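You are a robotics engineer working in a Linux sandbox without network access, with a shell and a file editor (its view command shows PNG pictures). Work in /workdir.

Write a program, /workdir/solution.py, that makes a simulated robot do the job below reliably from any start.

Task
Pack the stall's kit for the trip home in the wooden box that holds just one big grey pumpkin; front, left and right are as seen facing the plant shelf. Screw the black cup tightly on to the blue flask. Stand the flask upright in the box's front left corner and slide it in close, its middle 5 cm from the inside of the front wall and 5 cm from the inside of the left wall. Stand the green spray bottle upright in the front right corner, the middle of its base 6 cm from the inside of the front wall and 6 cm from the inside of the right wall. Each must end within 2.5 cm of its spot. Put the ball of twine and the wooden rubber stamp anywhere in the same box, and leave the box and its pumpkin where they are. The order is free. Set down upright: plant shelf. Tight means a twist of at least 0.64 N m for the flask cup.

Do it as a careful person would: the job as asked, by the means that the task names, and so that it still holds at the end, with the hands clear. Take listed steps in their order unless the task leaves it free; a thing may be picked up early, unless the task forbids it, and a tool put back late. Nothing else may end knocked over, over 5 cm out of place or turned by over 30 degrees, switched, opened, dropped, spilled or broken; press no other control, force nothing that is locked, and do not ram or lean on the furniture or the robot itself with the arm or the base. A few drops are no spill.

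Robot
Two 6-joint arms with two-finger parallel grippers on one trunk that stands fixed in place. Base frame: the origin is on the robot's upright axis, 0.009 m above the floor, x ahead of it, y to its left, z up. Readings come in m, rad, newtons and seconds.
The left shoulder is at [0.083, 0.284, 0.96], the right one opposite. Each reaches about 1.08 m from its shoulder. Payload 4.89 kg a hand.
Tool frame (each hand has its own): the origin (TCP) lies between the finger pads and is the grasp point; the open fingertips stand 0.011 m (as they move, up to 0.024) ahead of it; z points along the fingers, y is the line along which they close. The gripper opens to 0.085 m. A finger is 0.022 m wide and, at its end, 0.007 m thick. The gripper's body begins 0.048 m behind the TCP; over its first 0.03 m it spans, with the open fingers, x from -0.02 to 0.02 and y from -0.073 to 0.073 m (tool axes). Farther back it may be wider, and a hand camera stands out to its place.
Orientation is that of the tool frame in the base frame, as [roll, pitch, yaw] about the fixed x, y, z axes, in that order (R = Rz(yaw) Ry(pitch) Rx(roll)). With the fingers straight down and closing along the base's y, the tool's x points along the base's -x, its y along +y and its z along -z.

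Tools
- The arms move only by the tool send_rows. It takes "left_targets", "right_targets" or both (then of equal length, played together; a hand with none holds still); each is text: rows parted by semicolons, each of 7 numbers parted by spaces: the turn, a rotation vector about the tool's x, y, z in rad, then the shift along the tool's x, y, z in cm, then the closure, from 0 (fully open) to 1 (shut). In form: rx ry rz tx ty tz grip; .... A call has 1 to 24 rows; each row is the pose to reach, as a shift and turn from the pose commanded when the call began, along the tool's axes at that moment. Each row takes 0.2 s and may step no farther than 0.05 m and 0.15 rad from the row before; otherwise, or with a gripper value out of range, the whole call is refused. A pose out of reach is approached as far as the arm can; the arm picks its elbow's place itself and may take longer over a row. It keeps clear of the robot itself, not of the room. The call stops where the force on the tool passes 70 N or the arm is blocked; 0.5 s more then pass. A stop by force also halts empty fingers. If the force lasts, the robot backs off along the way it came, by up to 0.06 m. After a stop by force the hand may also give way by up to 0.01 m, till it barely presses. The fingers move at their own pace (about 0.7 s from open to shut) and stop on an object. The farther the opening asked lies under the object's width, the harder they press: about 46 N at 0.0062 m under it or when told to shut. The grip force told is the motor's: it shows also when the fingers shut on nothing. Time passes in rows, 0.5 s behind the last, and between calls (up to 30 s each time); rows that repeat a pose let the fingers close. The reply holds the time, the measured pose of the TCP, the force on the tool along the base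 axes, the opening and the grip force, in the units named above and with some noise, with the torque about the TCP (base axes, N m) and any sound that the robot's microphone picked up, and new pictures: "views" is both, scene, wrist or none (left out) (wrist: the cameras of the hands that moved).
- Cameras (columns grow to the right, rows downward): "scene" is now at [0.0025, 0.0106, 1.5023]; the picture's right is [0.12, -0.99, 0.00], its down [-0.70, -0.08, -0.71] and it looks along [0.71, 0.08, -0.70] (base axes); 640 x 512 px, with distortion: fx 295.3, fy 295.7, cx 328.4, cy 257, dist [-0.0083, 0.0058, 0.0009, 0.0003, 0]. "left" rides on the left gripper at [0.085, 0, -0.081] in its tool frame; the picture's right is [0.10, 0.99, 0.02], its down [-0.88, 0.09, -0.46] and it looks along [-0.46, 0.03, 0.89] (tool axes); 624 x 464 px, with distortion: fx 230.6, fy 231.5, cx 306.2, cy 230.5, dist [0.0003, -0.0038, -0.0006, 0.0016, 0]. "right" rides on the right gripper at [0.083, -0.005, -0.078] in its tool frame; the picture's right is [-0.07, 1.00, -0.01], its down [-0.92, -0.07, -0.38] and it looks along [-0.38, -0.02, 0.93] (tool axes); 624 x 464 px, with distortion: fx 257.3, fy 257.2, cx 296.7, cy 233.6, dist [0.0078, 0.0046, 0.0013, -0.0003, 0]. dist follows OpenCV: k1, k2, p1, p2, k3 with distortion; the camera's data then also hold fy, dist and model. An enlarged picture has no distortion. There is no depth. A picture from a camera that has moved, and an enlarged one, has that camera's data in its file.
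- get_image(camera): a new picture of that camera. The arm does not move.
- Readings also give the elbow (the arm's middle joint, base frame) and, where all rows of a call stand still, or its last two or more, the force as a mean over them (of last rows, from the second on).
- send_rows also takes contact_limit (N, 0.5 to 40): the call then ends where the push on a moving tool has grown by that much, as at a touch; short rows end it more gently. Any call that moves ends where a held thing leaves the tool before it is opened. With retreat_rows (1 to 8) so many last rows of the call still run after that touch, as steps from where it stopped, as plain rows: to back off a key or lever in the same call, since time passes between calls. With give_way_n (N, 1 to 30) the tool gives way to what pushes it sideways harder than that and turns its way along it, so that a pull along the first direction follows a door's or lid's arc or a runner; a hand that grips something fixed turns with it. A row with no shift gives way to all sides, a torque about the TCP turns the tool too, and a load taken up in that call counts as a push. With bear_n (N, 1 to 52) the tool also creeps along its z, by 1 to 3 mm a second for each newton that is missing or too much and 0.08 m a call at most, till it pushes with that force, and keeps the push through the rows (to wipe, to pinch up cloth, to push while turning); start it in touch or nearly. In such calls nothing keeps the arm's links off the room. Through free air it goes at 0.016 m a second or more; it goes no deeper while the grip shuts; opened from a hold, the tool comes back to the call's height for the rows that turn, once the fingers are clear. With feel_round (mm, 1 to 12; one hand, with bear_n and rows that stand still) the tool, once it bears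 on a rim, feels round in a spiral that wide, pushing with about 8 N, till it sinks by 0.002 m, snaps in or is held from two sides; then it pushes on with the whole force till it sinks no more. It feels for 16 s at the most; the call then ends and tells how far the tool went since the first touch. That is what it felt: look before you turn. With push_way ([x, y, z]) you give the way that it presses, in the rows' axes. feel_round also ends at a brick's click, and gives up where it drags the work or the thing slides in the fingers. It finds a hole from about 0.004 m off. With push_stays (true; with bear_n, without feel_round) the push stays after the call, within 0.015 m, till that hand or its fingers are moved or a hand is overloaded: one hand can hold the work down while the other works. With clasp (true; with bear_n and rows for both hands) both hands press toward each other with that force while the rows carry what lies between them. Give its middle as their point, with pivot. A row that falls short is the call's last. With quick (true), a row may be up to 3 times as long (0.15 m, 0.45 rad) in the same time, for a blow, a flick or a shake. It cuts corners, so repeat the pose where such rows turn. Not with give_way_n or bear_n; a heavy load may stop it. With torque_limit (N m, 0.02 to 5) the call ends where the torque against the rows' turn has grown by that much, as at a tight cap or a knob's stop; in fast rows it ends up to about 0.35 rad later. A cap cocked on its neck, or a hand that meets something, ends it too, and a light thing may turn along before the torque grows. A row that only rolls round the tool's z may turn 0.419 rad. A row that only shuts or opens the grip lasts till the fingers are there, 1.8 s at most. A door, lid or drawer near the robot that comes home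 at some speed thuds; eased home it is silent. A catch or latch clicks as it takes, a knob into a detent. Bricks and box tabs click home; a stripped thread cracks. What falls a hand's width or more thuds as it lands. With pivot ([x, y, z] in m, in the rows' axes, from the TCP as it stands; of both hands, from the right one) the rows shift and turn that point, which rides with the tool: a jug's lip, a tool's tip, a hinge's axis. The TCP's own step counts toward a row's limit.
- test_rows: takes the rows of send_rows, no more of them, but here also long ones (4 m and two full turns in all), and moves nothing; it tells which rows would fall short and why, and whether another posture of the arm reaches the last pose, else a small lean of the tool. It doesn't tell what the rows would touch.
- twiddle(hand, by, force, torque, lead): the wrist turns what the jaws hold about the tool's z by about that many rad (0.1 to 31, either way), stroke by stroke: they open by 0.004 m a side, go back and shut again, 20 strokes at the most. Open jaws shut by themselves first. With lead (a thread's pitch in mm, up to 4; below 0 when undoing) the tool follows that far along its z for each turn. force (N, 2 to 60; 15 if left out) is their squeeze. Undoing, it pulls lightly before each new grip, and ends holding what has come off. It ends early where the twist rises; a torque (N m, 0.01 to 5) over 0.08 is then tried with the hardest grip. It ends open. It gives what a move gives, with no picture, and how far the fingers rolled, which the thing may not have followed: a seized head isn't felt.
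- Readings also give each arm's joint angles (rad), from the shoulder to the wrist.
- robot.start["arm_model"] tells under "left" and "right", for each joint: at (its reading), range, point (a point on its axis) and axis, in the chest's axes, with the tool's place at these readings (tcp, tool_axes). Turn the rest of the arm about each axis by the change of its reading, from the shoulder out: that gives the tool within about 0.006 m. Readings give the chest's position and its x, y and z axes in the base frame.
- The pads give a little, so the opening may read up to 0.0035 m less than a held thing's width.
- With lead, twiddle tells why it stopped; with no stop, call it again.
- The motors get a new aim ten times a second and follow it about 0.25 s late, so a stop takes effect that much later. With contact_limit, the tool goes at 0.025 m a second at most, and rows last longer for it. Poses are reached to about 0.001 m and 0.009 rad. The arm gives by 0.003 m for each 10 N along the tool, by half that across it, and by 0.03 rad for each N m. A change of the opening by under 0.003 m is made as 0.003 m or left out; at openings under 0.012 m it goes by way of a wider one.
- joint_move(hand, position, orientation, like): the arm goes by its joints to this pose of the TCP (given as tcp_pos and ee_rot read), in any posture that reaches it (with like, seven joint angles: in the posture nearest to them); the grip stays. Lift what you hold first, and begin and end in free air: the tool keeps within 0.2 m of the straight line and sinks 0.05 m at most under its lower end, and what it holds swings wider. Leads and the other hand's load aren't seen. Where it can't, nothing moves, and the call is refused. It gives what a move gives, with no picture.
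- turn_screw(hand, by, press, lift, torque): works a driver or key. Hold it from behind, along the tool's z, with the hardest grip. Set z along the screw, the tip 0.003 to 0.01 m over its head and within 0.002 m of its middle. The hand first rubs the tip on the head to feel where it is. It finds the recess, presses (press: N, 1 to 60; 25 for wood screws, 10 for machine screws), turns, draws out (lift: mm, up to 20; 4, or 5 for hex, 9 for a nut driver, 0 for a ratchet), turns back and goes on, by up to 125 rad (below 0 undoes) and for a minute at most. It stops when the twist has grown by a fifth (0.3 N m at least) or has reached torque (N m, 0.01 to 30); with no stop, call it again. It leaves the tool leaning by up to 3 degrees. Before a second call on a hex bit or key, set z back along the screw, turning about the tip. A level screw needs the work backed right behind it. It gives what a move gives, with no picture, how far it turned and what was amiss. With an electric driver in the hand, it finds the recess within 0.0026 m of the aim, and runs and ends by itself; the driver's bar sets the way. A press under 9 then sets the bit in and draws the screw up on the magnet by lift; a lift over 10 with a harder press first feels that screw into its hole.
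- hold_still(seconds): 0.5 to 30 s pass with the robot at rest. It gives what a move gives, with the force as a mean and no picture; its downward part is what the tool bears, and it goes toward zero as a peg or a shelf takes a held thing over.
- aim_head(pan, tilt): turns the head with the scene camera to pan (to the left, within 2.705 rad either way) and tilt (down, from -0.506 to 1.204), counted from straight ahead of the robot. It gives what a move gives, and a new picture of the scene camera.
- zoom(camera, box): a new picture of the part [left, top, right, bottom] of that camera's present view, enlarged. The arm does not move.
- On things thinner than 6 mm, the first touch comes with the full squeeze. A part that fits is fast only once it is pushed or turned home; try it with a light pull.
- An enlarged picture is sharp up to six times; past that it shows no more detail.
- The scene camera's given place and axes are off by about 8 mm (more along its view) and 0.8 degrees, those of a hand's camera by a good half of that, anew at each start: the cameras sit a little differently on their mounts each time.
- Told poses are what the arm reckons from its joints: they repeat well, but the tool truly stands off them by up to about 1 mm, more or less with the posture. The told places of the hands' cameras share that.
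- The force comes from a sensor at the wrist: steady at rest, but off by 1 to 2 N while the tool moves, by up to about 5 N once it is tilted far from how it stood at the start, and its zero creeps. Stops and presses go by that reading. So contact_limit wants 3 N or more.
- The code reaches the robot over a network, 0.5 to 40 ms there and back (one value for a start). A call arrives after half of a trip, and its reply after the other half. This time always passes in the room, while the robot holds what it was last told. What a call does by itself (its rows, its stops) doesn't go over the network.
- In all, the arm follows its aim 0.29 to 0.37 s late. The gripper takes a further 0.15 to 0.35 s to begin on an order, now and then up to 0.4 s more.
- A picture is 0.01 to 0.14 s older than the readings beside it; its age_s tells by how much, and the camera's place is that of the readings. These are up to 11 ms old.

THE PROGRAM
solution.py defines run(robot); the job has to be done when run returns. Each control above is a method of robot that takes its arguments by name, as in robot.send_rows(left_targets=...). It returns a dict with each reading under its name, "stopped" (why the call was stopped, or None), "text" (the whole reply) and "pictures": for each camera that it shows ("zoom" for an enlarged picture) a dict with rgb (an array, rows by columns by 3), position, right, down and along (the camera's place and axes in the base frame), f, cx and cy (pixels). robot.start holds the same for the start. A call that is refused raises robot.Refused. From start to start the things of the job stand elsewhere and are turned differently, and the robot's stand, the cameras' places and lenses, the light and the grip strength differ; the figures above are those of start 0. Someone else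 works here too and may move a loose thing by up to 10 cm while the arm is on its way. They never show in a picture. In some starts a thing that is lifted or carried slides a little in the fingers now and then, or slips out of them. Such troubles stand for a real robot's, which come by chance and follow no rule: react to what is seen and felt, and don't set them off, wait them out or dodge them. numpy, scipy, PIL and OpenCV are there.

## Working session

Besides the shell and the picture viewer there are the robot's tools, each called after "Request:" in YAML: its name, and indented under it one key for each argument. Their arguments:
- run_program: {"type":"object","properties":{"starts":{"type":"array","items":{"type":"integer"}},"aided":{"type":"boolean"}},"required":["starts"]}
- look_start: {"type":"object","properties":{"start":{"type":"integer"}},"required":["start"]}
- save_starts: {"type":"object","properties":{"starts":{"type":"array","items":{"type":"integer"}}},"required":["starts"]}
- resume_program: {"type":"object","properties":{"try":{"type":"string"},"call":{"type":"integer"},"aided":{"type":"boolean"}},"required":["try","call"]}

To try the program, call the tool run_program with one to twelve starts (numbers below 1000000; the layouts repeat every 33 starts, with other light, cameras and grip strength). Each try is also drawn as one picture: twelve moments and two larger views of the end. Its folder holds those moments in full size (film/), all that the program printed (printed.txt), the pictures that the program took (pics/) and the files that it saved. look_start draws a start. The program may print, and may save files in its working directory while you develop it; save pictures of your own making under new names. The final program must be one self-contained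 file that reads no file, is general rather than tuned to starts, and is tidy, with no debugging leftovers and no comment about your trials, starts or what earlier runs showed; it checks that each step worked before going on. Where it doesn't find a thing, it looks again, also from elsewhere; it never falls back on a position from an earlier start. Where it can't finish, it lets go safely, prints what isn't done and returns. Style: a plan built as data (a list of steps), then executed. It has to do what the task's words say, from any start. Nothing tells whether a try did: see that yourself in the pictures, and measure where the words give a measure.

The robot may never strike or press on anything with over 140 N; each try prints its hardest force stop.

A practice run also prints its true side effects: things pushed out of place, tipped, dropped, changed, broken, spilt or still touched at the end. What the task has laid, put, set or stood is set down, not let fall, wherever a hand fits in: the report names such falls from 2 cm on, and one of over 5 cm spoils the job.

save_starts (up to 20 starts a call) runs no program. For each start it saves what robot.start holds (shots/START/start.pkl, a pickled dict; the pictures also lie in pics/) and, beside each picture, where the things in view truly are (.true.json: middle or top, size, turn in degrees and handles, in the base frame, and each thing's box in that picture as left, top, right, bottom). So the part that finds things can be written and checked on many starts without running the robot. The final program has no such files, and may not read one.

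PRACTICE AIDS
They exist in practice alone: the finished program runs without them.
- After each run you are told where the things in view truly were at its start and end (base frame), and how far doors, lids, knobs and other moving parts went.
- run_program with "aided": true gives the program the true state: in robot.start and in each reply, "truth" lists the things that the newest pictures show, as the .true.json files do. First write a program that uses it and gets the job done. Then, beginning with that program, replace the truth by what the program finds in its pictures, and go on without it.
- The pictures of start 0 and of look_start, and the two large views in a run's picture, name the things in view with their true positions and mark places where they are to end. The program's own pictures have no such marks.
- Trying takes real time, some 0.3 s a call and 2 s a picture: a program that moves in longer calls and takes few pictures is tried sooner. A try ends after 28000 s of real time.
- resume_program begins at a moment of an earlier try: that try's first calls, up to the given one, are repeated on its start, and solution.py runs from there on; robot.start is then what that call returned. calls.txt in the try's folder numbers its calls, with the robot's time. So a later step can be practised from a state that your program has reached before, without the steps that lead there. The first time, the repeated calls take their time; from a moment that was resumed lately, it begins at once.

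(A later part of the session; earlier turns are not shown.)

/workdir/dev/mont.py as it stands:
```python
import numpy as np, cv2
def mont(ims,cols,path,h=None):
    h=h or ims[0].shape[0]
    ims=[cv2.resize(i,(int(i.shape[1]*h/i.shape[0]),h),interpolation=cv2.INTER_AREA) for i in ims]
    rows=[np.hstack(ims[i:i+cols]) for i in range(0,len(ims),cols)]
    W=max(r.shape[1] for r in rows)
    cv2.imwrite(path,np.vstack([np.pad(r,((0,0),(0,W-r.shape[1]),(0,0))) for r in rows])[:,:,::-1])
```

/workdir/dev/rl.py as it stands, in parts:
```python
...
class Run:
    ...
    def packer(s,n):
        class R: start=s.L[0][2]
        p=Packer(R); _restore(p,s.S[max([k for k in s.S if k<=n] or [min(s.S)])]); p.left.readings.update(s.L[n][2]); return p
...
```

```bash
cd /workdir; cat dev/src/40_room.py; cat dev/build.sh; cat dev/rl.py; cat dev/sub.py
```

```text
# ---------------------------------------------------------------- the room

CELL = 0.005
MAP_ORIGIN = np.array([0.15, -0.95])
MAP_SHAPE = (260, 400)
BOX_LENGTH, BOX_WIDTH, BOX_DEPTH = 0.483, 0.311, 0.125
BOX_END_WALL, BOX_SIDE_WALL = 0.016, 0.01
NO_GO = 100.0


def cells(xy):
    index = np.clip(np.rint((xy[..., :2] - MAP_ORIGIN) / CELL).astype(int), 0, np.array(MAP_SHAPE) - 1)
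    return index[..., 0], index[..., 1]


CELL_PLACES = MAP_ORIGIN + CELL * np.stack(np.indices(MAP_SHAPE), -1)


def top_heights(points):
    """The highest well-supported point over each map cell; -1 where there is none."""
    points = points[(points[:, 2] > 0.4) & (points[:, 2] < 1.3)]
    index = (*cells(points), ((points[:, 2] - 0.4) / (2 * CELL)).astype(int))
    filled = np.zeros((*MAP_SHAPE, 91), np.float32)
    filled[index] = 1
    points = points[ndimage.uniform_filter(filled, (5, 5, 3))[index] * 75 > 6.5]
    tops = np.full(MAP_SHAPE, -1.0, np.float32)
    np.maximum.at(tops, cells(points), points[:, 2])
    tops[[0, -1]] = tops[:, [0, -1]] = -1.0
    return tops


def mean_heights(points):
    """The mean height of the points over each map cell and its neighbours."""
    index = np.ravel_multi_index(cells(points), MAP_SHAPE)
    total, count = (cv2.blur(np.bincount(index, weights, np.prod(MAP_SHAPE)).reshape(MAP_SHAPE) * 1.0, (3, 3))
                    for weights in (points[:, 2], None))
    return total / np.maximum(count, 0.1)


def flat_levels(points):
    """Heights at which many points lie, the most common first."""
    counts, edges = np.histogram(points[:, 2], np.arange(0.45, 1.1, 0.002))
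    counts = ndimage.gaussian_filter1d(counts.astype(float), 2)
    peaks = np.nonzero((counts == ndimage.maximum_filter1d(counts, 15)) & (counts > 0.1 * counts.max()))[0]
    return [float(np.median(points[np.abs(points[:, 2] - edges[k]) < 0.01, 2]))
            for k in peaks[np.argsort(-counts[peaks])]]


@dataclass(frozen=True)
class Box:
    """The box, by the middle of its front wall's inside foot; x runs to the back, y to the left."""
    origin: np.ndarray
    yaw: float
    width: float

    def local(self, xy):
        return (xy[..., :2] - self.origin[:2]) @ about_z(self.yaw)[:2, :2]

    def spot(self, back, left):
        return self.origin + about_z(self.yaw) @ [back, left, 0.0]

    def inset(self, xy):
        """How far a place lies inside the nearest wall."""
        back, left = np.moveaxis(self.local(xy), -1, 0)
        return np.minimum(np.minimum(back, BOX_LENGTH - back), self.width / 2 - np.abs(left))

    def holds(self, thing):
        return self.inset(thing.middle) > 0.01


def find_box(points):
    """The box whose floor is bare but for one big thing: a rim round a mostly flat, low bottom."""
    tops = top_heights(points)[::2, ::2]
    offsets = 2 * CELL * (np.stack(np.indices((111, 111)), -1) - 55)
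    best, best_score = None, 1.0
    for level in flat_levels(points)[:3]:
        bottom = (np.abs(tops - level) < 0.015).astype(np.float32)
        rim = (np.abs(cv2.dilate(tops, np.ones((2, 2))) - level - BOX_DEPTH) < 0.03).astype(np.float32)
        for yaw in np.radians(np.arange(-30, 31, 2)):
            inset = Box(np.zeros(3), yaw, BOX_WIDTH).inset(offsets)
            score = sum(cv2.filter2D(image, -1, mask / mask.sum(), borderType=cv2.BORDER_CONSTANT)
                        for image, mask in ((bottom, inset > 0.01), (rim, np.abs(inset + 0.005) < 0.006)))
            i, j = np.unravel_index(score.argmax(), score.shape)
            if score[i, j] > best_score:
                best, best_score = Box(np.append(CELL_PLACES[2 * i, 2 * j], level), yaw, BOX_WIDTH), score[i, j]
    return best and fit_walls(best, points)


def fit_walls(box, points):
    """Fits the box's front and side walls to the points on their faces."""
    inset, height = box.inset(points), points[:, 2] - box.origin[2]
    floor = np.median(points[(inset > 0.03) & (np.abs(height) < 0.015), 2])
    walls = points[(inset < 0.02) & (inset > -0.03) & (height > 0.02) & (height < BOX_DEPTH + 0.01)]
    walls = walls[box.local(walls)[:, 0] < 0.7 * BOX_LENGTH]
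    walls = walls[np.unique(np.rint(walls / 0.003), axis=0, return_index=True)[1]]
    on_rim = walls[:, 2] - floor > BOX_DEPTH - 0.008

    def misses(values):
        back, left = Box(np.array([*values[:2], floor]), *values[2:]).local(walls).T
        front = np.abs(back + BOX_END_WALL / 2) - np.where(on_rim, 0.0, BOX_END_WALL / 2)
        side = np.abs(left) - values[3] / 2 - np.where(on_rim, BOX_SIDE_WALL / 2, 0.0)
        return np.where(np.abs(front) < np.abs(side), front, side)

    values = least_squares(misses, [*box.origin[:2], box.yaw, box.width], loss="soft_l1", f_scale=0.004).x
    return Box(np.array([*values[:2], floor]), *values[2:])


class Room:
    """What is known of the work place: table, box, a map of heights, and where the things are."""

    def __init__(self, table, box):
        self.table, self.box = table, box
        self.levels = np.where(box.inset(CELL_PLACES) > 0, box.origin[2], table).astype(np.float32)
        self.heights = np.full(MAP_SHAPE, -1.0, np.float32)
        self.on_table = np.zeros(MAP_SHAPE, bool)
        self.wares = np.zeros(MAP_SHAPE, bool)
        self.things = {}

    def absorb(self, points):
        """Raises the map to what was seen, and lowers it where bare ground has come into view."""
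        tops = top_heights(points[points[:, 2] < self.table + 0.38])
        means = mean_heights(points[np.abs(points[:, 2] - self.table) < 0.07])
        bare = (np.abs(means - self.levels) < 0.008) & (np.abs(tops - self.levels) < 0.025)
        self.heights = np.where(bare, self.levels, np.maximum(self.heights, tops))
        for thing in self.things.values():
            self.note(thing)
        level = cv2.morphologyEx((np.abs(self.heights - self.table) < 0.012).astype(np.uint8),
                                 cv2.MORPH_CLOSE, np.ones((3, 3)))
        patches, count = ndimage.label(cv2.morphologyEx(level, cv2.MORPH_OPEN, np.ones((7, 7))))
        if count:
            largest = patches == np.bincount(patches.ravel())[1:].argmax() + 1
            outline = cv2.boxPoints(cv2.minAreaRect(cv2.findNonZero(largest.astype(np.uint8))))
            top = cv2.fillConvexPoly(np.zeros(MAP_SHAPE, np.uint8), outline.astype(np.int32), 1)
            self.on_table = cv2.dilate(top, np.ones((13, 13))) > 0

    def ground(self, xy):
        """The height of the table or of the box's floor at these places; NaN elsewhere."""
        inset = self.box.inset(xy)
        return np.select([inset > 0.008, self.on_table[cells(xy)] & (inset < -0.04)],
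                         [self.box.origin[2], self.table], np.nan)

    def footprint(self, thing, margin):
        """The map cells under the thing and within a margin round it."""
        corners = cv2.convexHull(np.column_stack(cells(thing.surface(0.01))[::-1]).astype(np.int32))
        outside = cv2.fillConvexPoly(np.ones(MAP_SHAPE, np.uint8), corners, 0)
        return cv2.distanceTransform(outside, cv2.DIST_L2, 5) * CELL <= margin

    def note(self, thing):
        """Keeps the thing's place; the map holds only what is not known as a thing."""
        self.things[thing.kind.name] = thing
        ground = self.ground(CELL_PLACES)
        under = self.footprint(thing, 0.016) & np.isfinite(ground)
        self.heights[under] = ground[under]

    def others(self, thing):
        return [other for name, other in self.things.items() if name != thing.kind.name]

    def mark_wares(self):
        """Takes all that now stands about, and is not known as a thing, for the stall's wares."""
        self.wares = ndimage.binary_closing(self.heights > self.ground(CELL_PLACES) + 0.02, iterations=2)

    def taken_by_another(self, thing):
        """Whether something else is known to stand at the thing's place."""
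        return self.wares[cells(thing.middle)] or any(distances(other.middle, thing.middle) < 0.03
                                                      for other in self.others(thing))

    def obstacles(self, without=None):
        """Heights of all that stands about, but for the thing of that name.

        Only the aisle in front of the table is taken to be free below the table's height.
        """
        inset = self.box.inset(CELL_PLACES)
        floor = self.box.origin[2]
        heights = np.maximum(self.heights, self.levels)
        aisle = ~np.logical_or.accumulate(self.on_table) & self.on_table.any(0) & (inset < -0.06)
        heights[aisle] = self.heights[aisle]
        heights[(inset > 0) & (inset < 0.012)] = floor
        heights[(inset <= 0) & (inset > -BOX_END_WALL)] = floor + BOX_DEPTH
        for name, thing in self.things.items():
            if name != without:
                points = thing.surface(0.004)
                np.maximum.at(heights, cells(points), points[:, 2])
        return cv2.morphologyEx(heights, cv2.MORPH_CLOSE, np.ones((5, 5)))

    def from_edge(self, xy):
        """How far these places lie in from the table's edge; far, if they are in the box."""
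        inset = ndimage.distance_transform_edt(self.on_table) * CELL - 0.03
        return np.where(self.box.inset(xy) > 0, 1.0, inset[cells(xy)])

    def table_spots(self, radius):
        """Places on the table, well in from its edges, that were seen to be bare that far round."""
        bare = ndimage.uniform_filter(1.0 * (np.abs(self.heights - self.table) < 0.007), int(2 * radius / CELL))
        good = (self.from_edge(CELL_PLACES) > radius + 0.025) & (bare > 0.6)
        places = CELL_PLACES[::5, ::5][good[::5, ::5]]
        return np.column_stack([places, np.full(len(places), self.table)])

    def crowding(self, thing, spots):
        """A cost for each spot by how near the thing would stand to others there, or to the table's edge."""
        taken = self.obstacles(thing.kind.name) > self.levels + 0.027
        taken &= ndimage.uniform_filter(1.0 * taken, 5) > 0.3
        for other in self.others(thing):
            taken |= self.footprint(other, 0.0)
        gap = ndimage.distance_transform_edt(~taken)[cells(spots)] * CELL - thing.radius
        brink = ramp(self.from_edge(spots), 0.16, 0.06) * (3 if thing.kind is TWINE else 1)
        return 4 * ramp(gap, 0.035, 0.01) + NO_GO * (gap < 0.01) + brink

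    def search_places(self):
        """Places to look at so as to see the whole box and the table."""
        grid = CELL_PLACES[25::44, ::44][self.on_table[25::44, ::44]]
        in_box = [self.box.spot(back, left) for back in (0.06, 0.22, 0.4) for left in (-0.1, 0.1)]
        return in_box + [np.append(xy, self.table) for xy in grid]
#!/bin/bash
# build.sh dev [extra.py] | final
cd /workdir/dev
if [ "$1" = final ]; then cat src/*.py | grep -v '^ *trace(' > ../solution.py
else cat src/*.py wrap.py $2 > ../solution.py; fi
cat src/*.py wrap.py > sol_all.py
python -c "import ast;ast.parse(open('/workdir/solution.py').read())" && wc -l ../solution.py
# run loader
import sys,pickle,glob,re,os,time
sys.path.insert(0,'/workdir/dev')
if not os.environ.get("NOW"): open('/workdir/dev/sol_all.py','w').write(''.join(open(f).read() for f in sorted(glob.glob('/workdir/dev/src/*.py'))+['/workdir/dev/wrap.py']))
import sol_all
from sol_all import *
from sol_all import _D,_NM,_restore,_fmt
from mont import mont
class Run:
    def __init__(s,name):
        s.name=name.split('/')[-1]; s.dir=f'/workdir/runs/{s.name}'; s.L=pickle.load(open(s.dir+'/log.pkl','rb')); s.S=pickle.load(open(s.dir+'/states.pkl','rb'))
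        files={c:sorted(glob.glob(f'{s.dir}/pics/*_{c}.png'),key=lambda f:int(f.split('/')[-1].split('_')[0])) for c in('left','right','scene')}; s.F={}; s.TT=[]; T={}
        for n,(k,kw,d) in enumerate(s.L):
            for c in d['pictures']: s.F[n,c]=files[c].pop(0)
            for t in d.get('truth') or []: T[t['name']+('_top' if 'top' in t else '')]=t
            s.TT.append(dict(T))
        s.ev=[(int(m[1]),m[2],m[3]) for l in open(s.dir+'/dbg.txt') if (m:=re.match(r'\[(\d+) \d+s\] (\w+) (.*)',l))]
    def side(s,n): return [c for c in s.L[n][2]['pictures'] if c!='scene'][0]
    def rgb(s,n,c=None): return cv2.imread(s.F[n,c or s.side(n)])[:,:,::-1].copy()
    def packer(s,n):
        class R: start=s.L[0][2]
        p=Packer(R); _restore(p,s.S[max([k for k in s.S if k<=n] or [min(s.S)])]); p.left.readings.update(s.L[n][2]); return p
    def cal(s,c): return s.S[min(s.S)]['arms'][c=='right']
    def view(s,n):
        c=s.side(n); d=s.L[n][2]
        return View({**d['pictures'][c],'rgb':s.rgb(n)},s.cal(c)[0],np.array(d[c+'_tcp_pos']),Rotation.from_euler('xyz',d[c+'_ee_rot']).as_matrix(),d[c+'_gripper_width'])
    def true(s,n,kind):
        t=s.TT[n][_NM[kind.name]]; y=np.radians(t['yaw']); c=np.array([*t['centre'][:2],t['foot_top_z'][0]])+(.0075*about_z(y)[:,0] if kind is SPRAY else 0)
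        sc=t['size'][0]/.072 if kind is TWINE else 1
        if kind is TWINE: c[2]=t['centre'][2]-.0342*sc
        return Thing(kind,c,about_z(y+np.pi),sc)
    def looks(s):
        for n,k,r in s.ev:
            if k=='look': name=re.match(r'(.*) (left|right) ',r)[1]
            if k=='transfer': name=re.match(r'\w+ (.*) pick',r)[1]
            if k in('found','close'): yield n,k,name
    def grips(s):
        for i,(n,k,r) in enumerate(s.ev):
            if k=='transfer' and s.ev[i+2][1]=='hold': yield s.ev[i+2][0],re.match(r'\w+ (.*) pick',r)[1]
def runs(*pats): return [Run(f) for p in pats for f in sorted(glob.glob(f'/workdir/runs/{p}*')) if os.path.exists(f+'/states.pkl')]
KIND={k.name:k for k in(CUP,SHUT_FLASK,SPRAY,TWINE,STAMP)}
def draw(im,v,t,col=(255,0,0)):
    for p in t.kind.parts: cv2.polylines(im,[cv2.convexHull(np.clip(v.project(t.place(p.points()))[0],-3000,3000).round().astype(np.int32))],True,col)
    return im
NM=_NM; fmt=_fmt; D=_D
def sub(f,*pairs):
    f='/workdir/dev/'+f if '.' in f else __import__('glob').glob(f'/workdir/dev/src/{f}*')[0]
    s=open(f).read()
    for a,b in zip(pairs[::2],pairs[1::2]):
        assert s.count(a)==1,(f,a,s.count(a)); s=s.replace(a,b)
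    open(f,'w').write(s)
def cut(f,a,b,new):
    f=__import__('glob').glob(f'/workdir/dev/src/{f}*')[0]; s=open(f).read(); i=s.index(a); j=s.index(b,i); open(f,'w').write(s[:i]+new+s[j:])
```

```bash
cd /workdir; cp solution.py /workdir/dev/solution_022.py; rm -rf /tmp/src_bak6; cp -r dev/src /tmp/src_bak6; cd dev; ./build.sh dev
```

```text
1958 ../solution.py
```

Request:
run_program:
  starts: [200,206]
  aided: true

```text
start 200: the program ran to its end; ended at 598 s after 229 calls; force stops 0; side effects: none; picture: runs/023_start200/film.png
truly, at the start (base frame, m): flask cup middle [0.535, 0.187, 0.794], turned -97.0 degrees; vacuum flask middle [0.645, 0.051, 0.887], turned -152.0 degrees; left wooden box top [0.846, -0.369, 0.73], turned -97.0 degrees; plant mister middle [0.646, 0.221, 0.873], turned -97.0 degrees; twine ball middle [0.757, 0.161, 0.797], turned 67.0 degrees; left wooden box middle [0.848, -0.369, 0.788], turned -97.0 degrees; rubber stamp middle [0.757, 0.063, 0.8], turned -112.0 degrees; plant mister trigger middle [0.649, 0.252, 0.941], turned to -0.0 degrees (shut 0.0, open 20.0)
truly, at the end (base frame, m): flask cup middle [0.688, -0.241, 0.962], turned -104.0 degrees; vacuum flask middle [0.688, -0.241, 0.856], turned -160.0 degrees; plant mister middle [0.674, -0.435, 0.842], turned -90.0 degrees; twine ball middle [0.798, -0.331, 0.766], turned 63.0 degrees; left wooden box middle [0.848, -0.369, 0.788], turned -97.0 degrees; rubber stamp middle [0.905, -0.284, 0.769], turned -52.0 degrees; small pumpkin middle [0.6, -0.656, 0.826], turned -160.0 degrees; small pumpkin middle [0.589, -0.759, 0.836], turned 119.0 degrees; white acorn squash middle [0.665, -0.723, 0.852], turned -112.0 degrees; plant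 mister trigger middle [0.674, -0.404, 0.91], turned to -0.0 degrees (shut 0.0, open 20.0); onion squash middle [0.704, -0.639, 0.851], turned -71.0 degrees
truly, parts that move: plant mister trigger turns from 0 (shut) to 20 (open) degrees: -0 at the start, -0 to -0 on the way, -0 at the end; shop scale tare button slides from 0 (shut) to 2 (open) mm: -0 at the start, -0 to -0 on the way, -0 at the end
Setback while trying to put the ball of twine in the box: stopped in row 2 (right hand): the held thing left the tool; the commanded pose is now the measured one.

start 206: the simulator could not run this start; take another
```

```bash
cd /workdir; python dev/summ.py 023 | cut -c1-260 | grep -v '^ *$\|END calls'; cat dev/summ.py; ls runs/023*; python - <<'E'
import sys; sys.path.insert(0,'dev')
from rl import *
for nm in ('023_start200','021_start35'):
    r=Run(nm)
    print({k:v for k,v in r.TT[-1].items() if 'wooden' in k})
    print(r.packer(10**6 if 0 else len(r.L)-1).room.box)
E
```

```text
== 023_start200 flask [17.6  2.8] spray [18.2  1.1]
   |54 l:cup c0.3 l0 dz5 err[-3.8 -0.8] tw6.109 twist5 g75 |104 r:flask c0.0 l0 dz1 |128 r:twine c2.4 l-15
   !! [137] stopped in row 2 (right hand): the held thing left the tool; the commanded pose is now the measured one []
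   MISHAP[137] stopped in row 2 (right hand): the held thing left the tool; the commanded pose is now the measured one
   |143 r:twine c2.6 l-15 dz4 |167 r:stamp c0.7 l0 dz1 |191 r:bottle c0.4 l15 dz3
import pickle,sys,glob,re,numpy as np
np.set_printoptions(precision=1,suppress=True,linewidth=200)
NM={'flask':'vacuum flask','cup':'flask cup','spray bottle':'plant mister','ball of twine':'twine ball','rubber stamp':'rubber stamp'}
for f in sorted(glob.glob(f'/workdir/runs/{sys.argv[1]}*')):
    L=pickle.load(open(f+'/log.pkl','rb')); T={}; TT=[]
    for k,kw,d in L:
        for t in d.get('truth') or []: T[t['name']+('_top' if 'top' in t else '')]=t
        TT.append(dict(T))
    o='== '+f.split('/')[-1]
    if T:
        b=T['left wooden box_top']; a=np.radians(b['yaw']+90); R=np.array([[np.cos(a),-np.sin(a)],[np.sin(a),np.cos(a)]])
        loc=lambda c:(np.array(c[:2])-b['top'][:2])@R+[.24,0]
        m=T['plant mister']; y=np.radians(m['yaw'])
        o+=f" flask {1e3*(loc(T['vacuum flask']['centre'])-[.05,.105])} spray {1e3*(loc(np.array(m['centre'][:2])+.0075*np.array([np.cos(y),np.sin(y)]))-[.06,-.095])}"
    print(o); o='  '
    for l in open(f+'/dbg.txt'):
        m=re.match(r'\[(\d+) \d+s\] (\w+) (.*)',l)
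        if not m:
            if l.startswith('   !!') or not l.startswith(('    cand','   TRUE','   flask','   vac','   twine','   rubber','   plant')): o+='\n   '+l.strip()[:200]
            continue
        n,k,r=int(m[1]),m[2],m[3]
        if k=='transfer': name=re.match(r'\w+ (.*) pick',r)[1]; side=r.split()[0]; o+=f" |{n} {side[0]}:{name.split()[-1]} c{r.split()[-1]} l{np.degrees(float(re.search(r'(\S+) +\S+ *\] put',r)[1])):.0f}"; n0=None
        elif k=='hold' and n0 is None: n0=n
        elif k=='down':
            o+=f" dz{1e3*float(r.replace('[',' ').split()[3]):.0f}"
            if T:
                rel=lambda n:np.array(TT[n][NM[name]]['centre'])[2]-L[n][2][side+'_tcp_pos'][2]
                s=[1e3*(rel(n0)-rel(j)) for j in range(n0+1,n+1)]
                if max(np.abs(s))>2.5: o+=f" slid{np.round(s).astype(int)}"
                if TT[n][NM[name]]['tilt']>2: o+=f" tilt{TT[n][NM[name]]['tilt']}"
        elif k=='mishap': o+=f"\n   MISHAP[{n}] {r[:110]}\n  "
        elif k=='twiddle': o+=' tw'+re.search(r'rolled: (\S+)',r)[1]
        elif k=='twist': o+=' twist'+(re.search(r'row (\d+)',r) or [0,'-'])[1]+' g'+re.search(r'grip_force: (\d+)',r)[1]
        elif k in('found','close') and r.strip()=='None': o+=f' NOT{k}[{n}]'
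        elif k=='close' and T:
            e=np.array(re.search(r'err \[(.*)\]',r)[1].split(),float)
            if np.hypot(*e)>2.5: o+=f' err{e}'
        elif k in('hang','note'): o+=' '+r.strip()
    print(o)
runs/023_start200:
calls.txt
dbg.txt
film
film.png
log.pkl
pics
printed.txt
solution.py
states.pkl

runs/023_start206:
dbg.txt
pics
printed.txt
solution.py
{'left wooden box_top': {'name': 'left wooden box', 'top': [0.846, -0.369, 0.73], 'size': [0.287, 0.45], 'yaw': -97.0}, 'left wooden box': {'name': 'left wooden box', 'centre': [0.848, -0.369, 0.788], 'size': [0.331, 0.515, 0.134], 'yaw': -97.0, 'tilt': 0, 'foot_top_z': [0.721, 0.855]}, 'right wooden box': {'name': 'right wooden box', 'centre': [0.79, -0.694, 0.788], 'size': [0.32, 0.517, 0.134], 'yaw': -97.0, 'tilt': 0, 'foot_top_z': [0.721, 0.855]}}
Box(origin=array([ 0.625, -0.34 ,  0.731]), yaw=np.float64(-0.12172414168653432), width=np.float64(0.31334156175536204))
{'left wooden box_top': {'name': 'left wooden box', 'top': [0.845, -0.369, 0.73], 'size': [0.287, 0.45], 'yaw': -97.0}, 'left wooden box': {'name': 'left wooden box', 'centre': [0.848, -0.369, 0.788], 'size': [0.331, 0.515, 0.134], 'yaw': -97.0, 'tilt': 0, 'foot_top_z': [0.721, 0.855]}, 'right wooden box': {'name': 'right wooden box', 'centre': [0.79, -0.694, 0.788], 'size': [0.32, 0.517, 0.134], 'yaw': -97.0, 'tilt': 0, 'foot_top_z': [0.721, 0.855]}}
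Box(origin=array([ 0.613, -0.34 ,  0.731]), yaw=np.float64(-0.126543321225011), width=np.float64(0.3115012197533603))Traceback (most recent call last):
  File "/workdir/dev/summ.py", line 5, in <module>
    L=pickle.load(open(f+'/log.pkl','rb')); T={}; TT=[]
                  ~~~~^^^^^^^^^^^^^^^^^^^
FileNotFoundError: [Errno 2] No such file or directory: '/workdir/runs/023_start206/log.pkl'
```

```bash
cd /workdir; cat runs/023_start206/dbg.txt | tail -5 | cut -c1-200; cat runs/023_start206/printed.txt | tail -5; cat dev/src/20_view.py dev/src/30_stereo.py
```

```text
[388 1009s] slide 0.016
   TRUE plant mister [0.716, -0.314, 1.002] -> [0.715, -0.316, 0.877] tilt 0 yaw 45.0
   TRUE plant mister [0.715, -0.316, 0.877] -> [0.715, -0.316, 0.848] tilt 0 yaw 45.0
[390 1018s] down True [-0.    -0.001 -0.004 -0.005  0.     0.001] [ 1.2  0.3 -6. ]
   plant mister: [0.715, -0.316, 0.848] yaw 45.0 tilt 0;
Setback while trying to stand the spray bottle in the front right corner: stopped in row 9 (right hand): the held thing left the tool; the commanded pose is now the measured one.
Setback while trying to stand the spray bottle in the front right corner: stopped in row 6 (right hand): the held thing left the tool; the commanded pose is now the measured one.
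Setback while trying to stand the spray bottle in the front right corner: stopped in row 18 (left hand): the held thing left the tool; the commanded pose is now the measured one.
Setback while trying to stand the spray bottle in the front right corner: stopped in row 4 (left hand): the held thing left the tool; the commanded pose is now the measured one.
Setback while trying to stand the spray bottle in the front right corner: stopped in row 12 (left hand): the held thing left the tool; the commanded pose is now the measured one.


# ---------------------------------------------------------------- cameras

def gripper_blocks(opening):
    """Corners, in the tool frame, of blocks that cover what a hand camera sees of its gripper."""
    half = opening / 2
    blocks = [((-0.03, 0.03), (-0.03, 0.03), (-0.07, -0.044))]
    for side in (-1, 1):
        blocks.append(((-0.013, 0.013), (side * (half - 0.003), side * (half + 0.012)), (-0.03, 0.019)))
        blocks.append(((-0.022, 0.022), (side * 0.02, side * 0.078), (-0.07, -0.018)))
    return [np.array(list(itertools.product(*block))) for block in blocks]


class View:
    """A picture, freed of distortion, with the camera's place and axes (right, down, along)."""

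    def __init__(self, picture, mount, tcp, tool_axes, opening):
        self.K = np.array([[picture["f"], 0.0, picture["cx"]],
                           [0.0, picture.get("fy", picture["f"]), picture["cy"]],
                           [0.0, 0.0, 1.0]])
        self.rgb = np.ascontiguousarray(picture["rgb"], dtype=np.uint8)
        if picture.get("dist") is not None:
            maps = cv2.initUndistortRectifyMap(self.K, np.array(picture["dist"], float), None,
                                               self.K, self.rgb.shape[1::-1], cv2.CV_32FC1)
            self.rgb = cv2.remap(self.rgb, *maps, cv2.INTER_CUBIC, borderMode=cv2.BORDER_REPLICATE)
        axes = np.column_stack([picture["right"], picture["down"], picture["along"]])
        self.told = np.array(picture["position"], float), Rotation.from_matrix(axes).as_matrix()
        self.facing = tool_axes[:, 2]
        self.blocks = [tcp + corners @ tool_axes.T for corners in gripper_blocks(opening)]
        self.remount(mount)

    def remount(self, mount):
        """Corrects the told pose by the mount's error: a shift and a turn in the camera's axes."""
        position, axes = self.told
        self.position = position + axes @ mount[:3]
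        self.axes = axes @ Rotation.from_rotvec(mount[3:]).as_matrix()
        self.clear = np.full(self.rgb.shape[:2], 255, np.uint8)
        for corners in self.blocks:
            self.hide(corners)

    def hull(self, points):
        return cv2.convexHull(np.clip(self.project(points)[0], -5000, 5000).astype(np.int32))

    def hide(self, points):
        """Takes what lies behind the hull of these points as unseen."""
        cv2.fillConvexPoly(self.clear, self.hull(points), 0)

    def project(self, points):
        local = (points - self.position) @ self.axes
        depth = np.maximum(local[..., 2], 1e-3)
        return local[..., :2] / depth[..., None] * self.K[[0, 1], [0, 1]] + self.K[:2, 2], depth

    def rays(self, pixels):
        flat = (pixels - self.K[:2, 2]) / self.K[[0, 1], [0, 1]]
        return unit(np.concatenate([flat, np.ones_like(flat[..., :1])], -1) @ self.axes.T)

    def sample(self, image, points):
        """The image's values where the points appear, and whether the camera can see them."""
        pixels, depth = self.project(points)
        height, width = self.clear.shape
        u, v = np.rint(pixels[..., 0]).astype(int), np.rint(pixels[..., 1]).astype(int)
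        seen = (depth > 0.01) & (u > 0) & (u < width - 1) & (v > 0) & (v < height - 1)
        u, v = np.clip(u, 0, width - 1), np.clip(v, 0, height - 1)
        return image[v, u], seen & (self.clear[v, u] > 0)

    def warp(self, image, axes, K, size, how=cv2.INTER_LINEAR):
        """The image as a camera at the same place with other axes and another lens would see it."""
        return cv2.warpPerspective(image, K @ axes.T @ self.axes @ np.linalg.inv(self.K), size,
                                   flags=how)


def camera_axes(right, toward):
    right = unit(right)
    along = unit(toward - right * (right @ toward))
    return np.column_stack([right, np.cross(along, right), along])


def landmarks(view):
    """Rays to distinctive spots and their descriptors, taken as if seen from straight above."""
    axes = camera_axes(np.array([0.0, 1.0, 0.0]), -UP)
    K = np.array([[320.0, 0, 400], [0, 320.0, 400], [0, 0, 1]])
    grey = view.warp(cv2.cvtColor(view.rgb, cv2.COLOR_RGB2GRAY), axes, K, (800, 800))
    mask = cv2.erode(view.warp(view.clear, axes, K, (800, 800), cv2.INTER_NEAREST), np.ones((15, 15)))
    spots, descriptors = cv2.SIFT_create(1500, contrastThreshold=0.015).detectAndCompute(grey, mask)
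    pixels = np.array([(*spot.pt, 1.0) for spot in spots]).reshape(-1, 3)
    return unit(pixels @ np.linalg.inv(K).T @ axes.T), descriptors


def solve_mount(views):
    """The error of a hand camera's told mount that makes the rays to common landmarks meet."""
    marks = [landmarks(view) for view in views]
    first = np.cumsum([0] + [len(rays) for rays, _ in marks])
    links = []
    for a, b in itertools.combinations(range(len(views)), 2):
        if min(len(marks[a][0]), len(marks[b][0])) < 10:
            continue
        pairs = cv2.BFMatcher().knnMatch(marks[a][1], marks[b][1], k=2)
        i, j = np.array([(m.queryIdx, m.trainIdx) for m, n in pairs
                         if m.distance < 0.75 * n.distance], int).reshape(-1, 2).T
        normal = np.cross(marks[a][0][i], marks[b][0][j])
        meet = np.abs(unit(normal) @ (views[b].position - views[a].position)) < 0.035
        links += list(zip(first[a] + i[meet], first[b] + j[meet]))
    if len(links) < 60:
        return None
    graph = coo_matrix((np.ones(len(links)), np.array(links).T), shape=(first[-1],) * 2)
    track = connected_components(graph, directed=False)[1]
    owner = np.repeat(np.arange(len(views)), np.diff(first))
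    local = np.concatenate([rays @ view.axes for (rays, _), view in zip(marks, views)])
    positions = np.array([view.told[0] for view in views])
    axes = np.array([view.told[1] for view in views])

    def misses(mount, use):
        index = np.unique(track[use], return_inverse=True)[1]
        origin = (positions + axes @ mount[:3])[owner[use]]
        rays = np.einsum("nij,nj->ni", axes[owner[use]], Rotation.from_rotvec(mount[3:]).apply(local[use]))
        across = np.eye(3) - rays[:, :, None] * rays[:, None, :]
        lhs, rhs = np.zeros((index.max() + 1, 3, 3)), np.zeros((index.max() + 1, 3, 1))
        np.add.at(lhs, index, across)
        np.add.at(rhs, index, across @ origin[..., None])
        points = np.linalg.solve(lhs + 1e-9 * np.eye(3), rhs)[index, :, 0]
        return unit(points - origin) - rays

    mount = np.zeros(6)
    use = np.bincount(track)[track] > 1
    for limit in (0.06, 0.015, 0.006):
        bad = np.linalg.norm(misses(mount, use), axis=1) > limit
        use &= ~np.isin(track, track[use][bad])
        if use.sum() < 100:
            return None
        mount = least_squares(lambda m: misses(m, use).ravel(), mount, loss="soft_l1",
                              f_scale=limit / 6, x_scale=0.01).x
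    return mount


def pair_points(first, second):
    """Surface points and their colours, by stereo between two pictures taken side by side."""
    base = second.position - first.position
    axes = camera_axes(base, first.facing)
    span, focal, size, shifts = np.linalg.norm(base), 330.0, 720, 128
    middle = first.rays(np.array(first.clear.shape[::-1]) * [0.5, 0.42]) @ axes
    centre = size / 2 - focal * middle[:2] / middle[2] + [shifts, 0]
    K = np.array([[focal, 0, centre[0]], [0, focal, centre[1]], [0, 0, 1]])
    shape = (size + shifts, size)
    images = [view.warp(view.rgb, axes, K, shape, cv2.INTER_CUBIC) for view in (first, second)]
    masks = [cv2.erode(view.warp(view.clear, axes, K, shape, cv2.INTER_NEAREST), np.ones((7, 7)))
             for view in (first, second)]
    matcher = cv2.StereoSGBM_create(0, shifts, 5, P1=300, P2=1800, disp12MaxDiff=1, preFilterCap=31,
                                    uniquenessRatio=8, speckleWindowSize=40, speckleRange=1,
                                    mode=cv2.STEREO_SGBM_MODE_HH4)
    disparity = matcher.compute(*images) / 16.0
    v, u = np.nonzero((disparity > focal * span / 2.0) & (masks[0] > 0))
    keep = masks[1][v, np.maximum(u - disparity[v, u].astype(int), 0)] > 0
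    v, u = v[keep], u[keep]
    local = np.column_stack([u - centre[0], v - centre[1], np.full(len(u), focal)])
    return first.position + (local * (span / disparity[v, u])[:, None]) @ axes.T, images[0][v, u]


@dataclass
class Look:
    """Pictures and the coloured surface points that they show."""
    views: list
    points: np.ndarray
    colours: np.ndarray

    @classmethod
    def from_triangle(cls, views):
        """Keeps the points on whose depth two stereo pairs of three pictures agree."""
        first = views[0]
        points, colours = pair_points(first, views[1])
        pixels, depths = first.project(pair_points(first, views[2])[0])
        other = np.zeros(first.clear.shape)
        u, v = np.clip(np.rint(pixels).astype(int), 0, np.array(other.shape[::-1]) - 1).T
        other[v, u] = depths
        second_depth, seen = first.sample(other, points)
        depth = first.project(points)[1]
        keep = seen & (np.abs(second_depth - depth) < 0.02 * depth)
        stretch = (1 + second_depth[keep] / depth[keep]) / 2
        points = first.position + (points[keep] - first.position) * stretch[:, None]
        return cls(views, points.astype(np.float32), colours[keep])

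    @classmethod
    def joined(cls, looks):
        return cls([view for look in looks for view in look.views],
                   np.concatenate([look.points for look in looks]),
                   np.concatenate([look.colours for look in looks]))


def likeness(colour, rgb, white):
    """How well each pixel matches a named colour, from 0 to 1; white is the camera's colour cast."""
    balanced = (rgb.reshape(1, -1, 3) / (255.0 * white)).astype(np.float32)
    hue, sat, val = cv2.cvtColor(balanced, cv2.COLOR_RGB2HSV)[0].T
    if colour == "blue":
        match = ramp(np.abs(hue - 228), 55, 32) * ramp(sat, 0.1, 0.36) * ramp(val, 0.05, 0.12)
    elif colour == "green":
        match = ramp(np.abs(hue - 122), 55, 35) * ramp(sat, 0.15, 0.35) * ramp(val, 0.05, 0.12)
    elif colour == "black":
        match = ramp(val, 0.55, 0.25) * ramp(sat * val, 0.17, 0.07)
    elif colour == "white":
        match = ramp(val, 0.3, 0.55) * ramp(sat, 0.24, 0.1)
    else:
        match = ramp(np.abs(hue - 38), 45, 30) * ramp(sat, 0.06, 0.14) * ramp(sat, 0.72, 0.6)
    return match.reshape(rgb.shape[:-1])
```

```bash
cd /workdir; cat runs/023_start206/printed.txt | cut -c1-200; grep -n 'step stand the spray' runs/023_start206/dbg.txt; awk '/step stand the spray/{p=1} p' runs/023_start206/dbg.txt | grep -v '^    cand\|blocked\|look \|costs' | cut -c1-190 | head -120
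```

```text
Setback while trying to stand the spray bottle in the front right corner: stopped in row 9 (right hand): the held thing left the tool; the commanded pose is now the measured one.
Setback while trying to stand the spray bottle in the front right corner: stopped in row 9 (right hand): the held thing left the tool; the commanded pose is now the measured one.
Setback while trying to stand the spray bottle in the front right corner: stopped in row 6 (right hand): the held thing left the tool; the commanded pose is now the measured one.
Setback while trying to stand the spray bottle in the front right corner: stopped in row 18 (left hand): the held thing left the tool; the commanded pose is now the measured one.
Setback while trying to stand the spray bottle in the front right corner: stopped in row 4 (left hand): the held thing left the tool; the commanded pose is now the measured one.
Setback while trying to stand the spray bottle in the front right corner: stopped in row 12 (left hand): the held thing left the tool; the commanded pose is now the measured one.
165:[184 474s] step stand the spray bottle in the front right corner
376:[373 968s] step stand the spray bottle in the front right corner
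[184 474s] step stand the spray bottle in the front right corner
[189 487s] found <spray bottle [0.554 0.44  0.766] s1.00 dyaw -0 err [-0.9 -0.5]>
[189 487s] transfer left spray bottle pick [0.554 0.44  0.976 1.582 0.    0.   ] put [0.55  0.3   0.974 1.571 0.    0.   ] cost 0.7
[194 499s] close <spray bottle [0.553 0.441 0.766] s1.00 dyaw 0 err [-1.7  0.7]>
[197 509s] hold left 0.024 85.1 [0.1 0.8 0.7]
   TRUE plant mister [0.554, 0.448, 0.879] -> [0.553, 0.447, 0.93] tilt 0 yaw -89.0
[198 512s] hold left 0.024 84.7 [ 0.   0.8 -5.8]
[198 512s] slide 0.000
   TRUE plant mister [0.553, 0.447, 0.93] -> [0.551, 0.307, 0.928] tilt 0 yaw -90.0
[199 515s] hold left 0.024 84.8 [-0.2  1.6 -5.1]
[199 515s] slide 0.000
   TRUE plant mister [0.551, 0.307, 0.928] -> [0.551, 0.307, 0.903] tilt 0 yaw -90.0
   TRUE plant mister [0.551, 0.307, 0.903] -> [0.551, 0.306, 0.879] tilt 0 yaw -90.0
[201 520s] down True [-0.     0.     0.001  0.002 -0.     0.002] [ 0.   0.6 -4.8]
   plant mister: [0.551, 0.306, 0.879] yaw -90.0 tilt 0;
[208 531s] found <spray bottle [0.55  0.299 0.766] s1.00 dyaw 0 err [-0.8  0. ]>
[208 531s] transfer right spray bottle pick [0.55  0.299 0.976 1.575 0.262 0.   ] put [ 0.721 -0.31   0.945  1.571  0.262  0.   ] cost 0.4
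[214 549s] close <spray bottle [0.551 0.299 0.766] s1.00 dyaw -0 err [-0.2  0. ]>
[217 559s] hold right 0.024 84.9 [0.1 0.1 0.3]
   !! [218] stopped in row 9 (right hand): the held thing left the tool; the commanded pose is now the measured one []
[218 561s] mishap stopped in row 9 (right hand): the held thing left the tool; the commanded pose is now the measured one
[224 572s] found <spray bottle [0.552 0.296 0.766] s1.00 dyaw 0 err [-0.3 -0.9]>
[224 572s] transfer right spray bottle pick [0.552 0.296 0.976 1.571 0.262 0.   ] put [ 0.721 -0.31   0.945  1.571  0.262  0.   ] cost 0.4
[229 582s] close <spray bottle [0.552 0.296 0.766] s1.00 dyaw -0 err [-0.4 -0.7]>
[232 592s] hold right 0.024 85.0 [0.2 0.  0.5]
   TRUE plant mister [0.552, 0.304, 0.879] -> [0.554, 0.328, 0.879] tilt 0 yaw -91.0
   !! [233] stopped in row 9 (right hand): the held thing left the tool; the commanded pose is now the measured one []
[233 594s] mishap stopped in row 9 (right hand): the held thing left the tool; the commanded pose is now the measured one
[239 604s] found <spray bottle [0.553 0.32  0.766] s1.00 dyaw -0 err [-0.6 -0.5]>
[239 604s] transfer right spray bottle pick [0.553 0.32  0.976 1.546 0.262 0.   ] put [ 0.721 -0.31   0.945  1.571  0.262  0.   ] cost 0.5
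[244 615s] close <spray bottle [0.553 0.32  0.766] s1.00 dyaw -1 err [-0.7 -0.2]>
[247 625s] hold right 0.024 85.0 [0.5 0.5 0.1]
   TRUE plant mister [0.554, 0.328, 0.879] -> [0.554, 0.328, 0.929] tilt 1 yaw -91.0
[248 628s] hold right 0.024 84.6 [ 0.3 -0.5 -6.6]
[248 628s] slide 0.000
   TRUE plant mister [0.554, 0.328, 0.929] -> [0.707, 0.35, 0.792] tilt 91 yaw -19.0
   !! [249] stopped in row 6 (right hand): the held thing left the tool; the commanded pose is now the measured one []
[249 630s] mishap stopped in row 6 (right hand): the held thing left the tool; the commanded pose is now the measured one
   TRUE plant mister [0.707, 0.35, 0.792] -> [0.729, 0.346, 0.79] tilt 95 yaw -8.0
[255 641s] found <spray bottle LYING [0.72  0.233 0.802] s1.00 err [ 8.1 -3.5]>
[259 651s] found <spray bottle LYING [0.722 0.234 0.798] s1.00 err [ 8.7 -1.4]>
[259 651s] transfer left spray bottle pick [ 0.743  0.386  0.795  1.431 -0.559  0.   ] put [0.675 0.3   0.921 1.833 1.092 0.   ] cost 13.4
[265 670s] close <spray bottle LYING [0.721 0.231 0.801] s1.00 err [ 7.2 -5.1]>
[268 681s] hold left 0.032 84.8 [0.1 1.6 2.1]
   TRUE plant mister [0.729, 0.345, 0.789] -> [0.73, 0.358, 0.845] tilt 59 yaw -10.0
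   TRUE plant mister [0.73, 0.358, 0.845] -> [0.732, 0.371, 0.922] tilt 37 yaw -10.0
[270 690s] hold left 0.032 84.3 [ 0.4  0.8 -6.3]
[270 690s] slide 0.000
   TRUE plant mister [0.732, 0.371, 0.922] -> [0.632, 0.337, 0.884] tilt 34 yaw 59.0
   !! [271] stopped in row 18 (left hand): the held thing left the tool; the commanded pose is now the measured one []
[271 694s] mishap stopped in row 18 (left hand): the held thing left the tool; the commanded pose is now the measured one
   TRUE plant mister [0.632, 0.337, 0.884] -> [0.611, 0.464, 0.789] tilt 95 yaw -33.0
[277 707s] found <spray bottle LYING [0.551 0.367 0.796] s1.00 err [ 3.4 -4.8]>
[281 718s] found <spray bottle LYING [0.552 0.366 0.796] s1.00 err [ 4.2 -6.3]>
[281 718s] transfer left spray bottle pick [ 0.639  0.492  0.793  0.971 -0.838  0.   ] put [0.625 0.45  0.921 1.047 0.787 0.   ] cost 11.7
[286 732s] close <spray bottle LYING [0.555 0.364 0.802] s1.00 err [ 5.4 -7. ]>
[289 743s] hold left 0.035 81.6 [0.6 1.3 2. ]
   TRUE plant mister [0.611, 0.464, 0.789] -> [0.616, 0.472, 0.844] tilt 60 yaw -35.0
   TRUE plant mister [0.616, 0.472, 0.844] -> [0.621, 0.481, 0.92] tilt 39 yaw -35.0
[291 752s] hold left 0.035 80.4 [-0.1  1.6 -5.9]
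[291 752s] slide 0.000
   TRUE plant mister [0.621, 0.481, 0.92] -> [0.621, 0.46, 0.933] tilt 2 yaw -32.0
[292 756s] hold left 0.035 80.6 [-1.   1.7 -6.5]
[292 756s] slide 0.016
   TRUE plant mister [0.621, 0.46, 0.933] -> [0.63, 0.592, 0.792] tilt 92 yaw 24.0
   !! [293] stopped in row 4 (left hand): the held thing left the tool; the commanded pose is now the measured one []
[293 757s] mishap stopped in row 4 (left hand): the held thing left the tool; the commanded pose is now the measured one
   TRUE plant mister [0.63, 0.592, 0.792] -> [0.61, 0.585, 0.789] tilt 95 yaw 36.0
[302 782s] found None
[306 794s] found <spray bottle LYING [0.698 0.517 0.799] s1.00 err [5.4 6.2]>
[310 804s] found <spray bottle LYING [0.699 0.514 0.8  ] s1.00 err [5.9 3.8]>
[310 804s] transfer left spray bottle pick [ 0.588  0.614  0.793  2.408 -0.838  0.   ] put [0.6   0.6   0.917 2.356 0.784 0.   ] cost 10.0
[315 818s] close <spray bottle LYING [0.699 0.515 0.804] s1.00 err [6.3 3.9]>
[318 828s] hold left 0.037 82.1 [-1.6  1.9  5.8]
   TRUE plant mister [0.61, 0.584, 0.789] -> [0.6, 0.587, 0.789] tilt 95 yaw 42.0
   !! [319] stopped in row 12 (left hand): the held thing left the tool; the commanded pose is now the measured one []
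[319 831s] mishap stopped in row 12 (left hand): the held thing left the tool; the commanded pose is now the measured one
[325 844s] found <spray bottle LYING [0.681 0.508 0.797] s1.00 err [6.8 3.7]>
[325 844s] transfer left spray bottle pick [ 0.579  0.622  0.793  2.299 -0.838  0.   ] put [0.6   0.6   0.922 2.356 0.793 0.   ] cost 12.0
[330 858s] close <spray bottle LYING [0.681 0.507 0.802] s1.00 err [7.3 2.6]>
[333 868s] hold left 0.035 84.5 [-1.6  2.2  0.6]
   TRUE plant mister [0.6, 0.587, 0.789] -> [0.593, 0.594, 0.844] tilt 60 yaw 41.0
   TRUE plant mister [0.593, 0.594, 0.844] -> [0.586, 0.602, 0.92] tilt 40 yaw 41.0
[335 877s] hold left 0.035 84.6 [ 0.5  1.  -6.2]
[335 877s] slide 0.032
   TRUE plant mister [0.586, 0.602, 0.92] -> [0.59, 0.599, 0.932] tilt 2 yaw 43.0
[336 880s] hold left 0.035 84.4 [ 0.9  0.7 -5.7]
[336 880s] slide 0.000
   TRUE plant mister [0.59, 0.599, 0.932] -> [0.589, 0.6, 0.908] tilt 2 yaw 43.0
   TRUE plant mister [0.589, 0.6, 0.908] -> [0.59, 0.599, 0.88] tilt 2 yaw 43.0
[338 886s] down True [-0.    -0.    -0.002  0.008  0.001 -0.003] [ 1.   0.6 -3.2]
   plant mister: [0.59, 0.599, 0.88] yaw 43.0 tilt 2;
   TRUE plant mister [0.59, 0.599, 0.88] -> [0.586, 0.591, 0.879] tilt 0 yaw 43.0
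[345 899s] found <spray bottle [0.591 0.596 0.766] s1.00 dyaw -2 err [-0.1 -0.6]>
[345 899s] transfer left spray bottle pick [0.591 0.596 0.976 0.724 0.    0.   ] put [0.55  0.325 0.974 0.785 0.    0.   ] cost 0.9
[350 911s] close <spray bottle [0.592 0.596 0.766] s1.00 dyaw 0 err [ 0.1 -0.1]>
[353 920s] hold left 0.024 84.6 [0.5 1.  0.2]
   TRUE plant mister [0.586, 0.591, 0.879] -> [0.586, 0.591, 0.929] tilt 0 yaw 43.0
[354 922s] hold left 0.024 84.9 [ 0.2  1.3 -5.8]
[354 922s] slide 0.000
   TRUE plant mister [0.586, 0.591, 0.929] -> [0.545, 0.319, 0.928] tilt 1 yaw 45.0
[355 926s] hold left 0.024 84.9 [ 0.1  2.  -5.6]
[355 926s] slide 0.000
   TRUE plant mister [0.545, 0.319, 0.928] -> [0.545, 0.32, 0.902] tilt 0 yaw 46.0
   TRUE plant mister [0.545, 0.32, 0.902] -> [0.544, 0.319, 0.88] tilt 0 yaw 45.0
[357 931s] down True [ 0.     0.     0.002  0.002 -0.002 -0.001] [-0.3  1.2 -5.6]
   plant mister: [0.544, 0.319, 0.88] yaw 45.0 tilt 0;
[360 935s] step draw the hands clear
[361 938s] step stand the flask in the front left corner
[365 950s] found <flask+cup [ 0.706 -0.11   0.737] s1.00 err [-0.8  1.3]>
[365 950s] step put the ball of twine in the box
[369 960s] found <ball of twine [ 0.848 -0.151  0.737] s1.08 err [-0.3 -0.5]>
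[369 960s] step put the rubber stamp in the box
[373 968s] found <rubber stamp [ 0.848 -0.267  0.737] s1.00 err [-1.   2.2]>
[373 968s] step stand the spray bottle in the front right corner
[377 979s] found <spray bottle [0.55  0.325 0.766] s1.00 dyaw -0 err [-0.4  0.7]>
[377 979s] transfer right spray bottle pick [0.55  0.325 0.976 0.781 0.262 0.   ] put [ 0.721 -0.31   0.945  0.785  0.262  0.   ] cost 0.3
[382 989s] close <spray bottle [0.55  0.325 0.766] s1.00 dyaw 0 err [-0.4  0.5]>
[385 999s] hold right 0.024 84.3 [ 0.6 -0.6 -0.3]
   TRUE plant mister [0.545, 0.319, 0.879] -> [0.546, 0.32, 0.929] tilt 0 yaw 46.0
```

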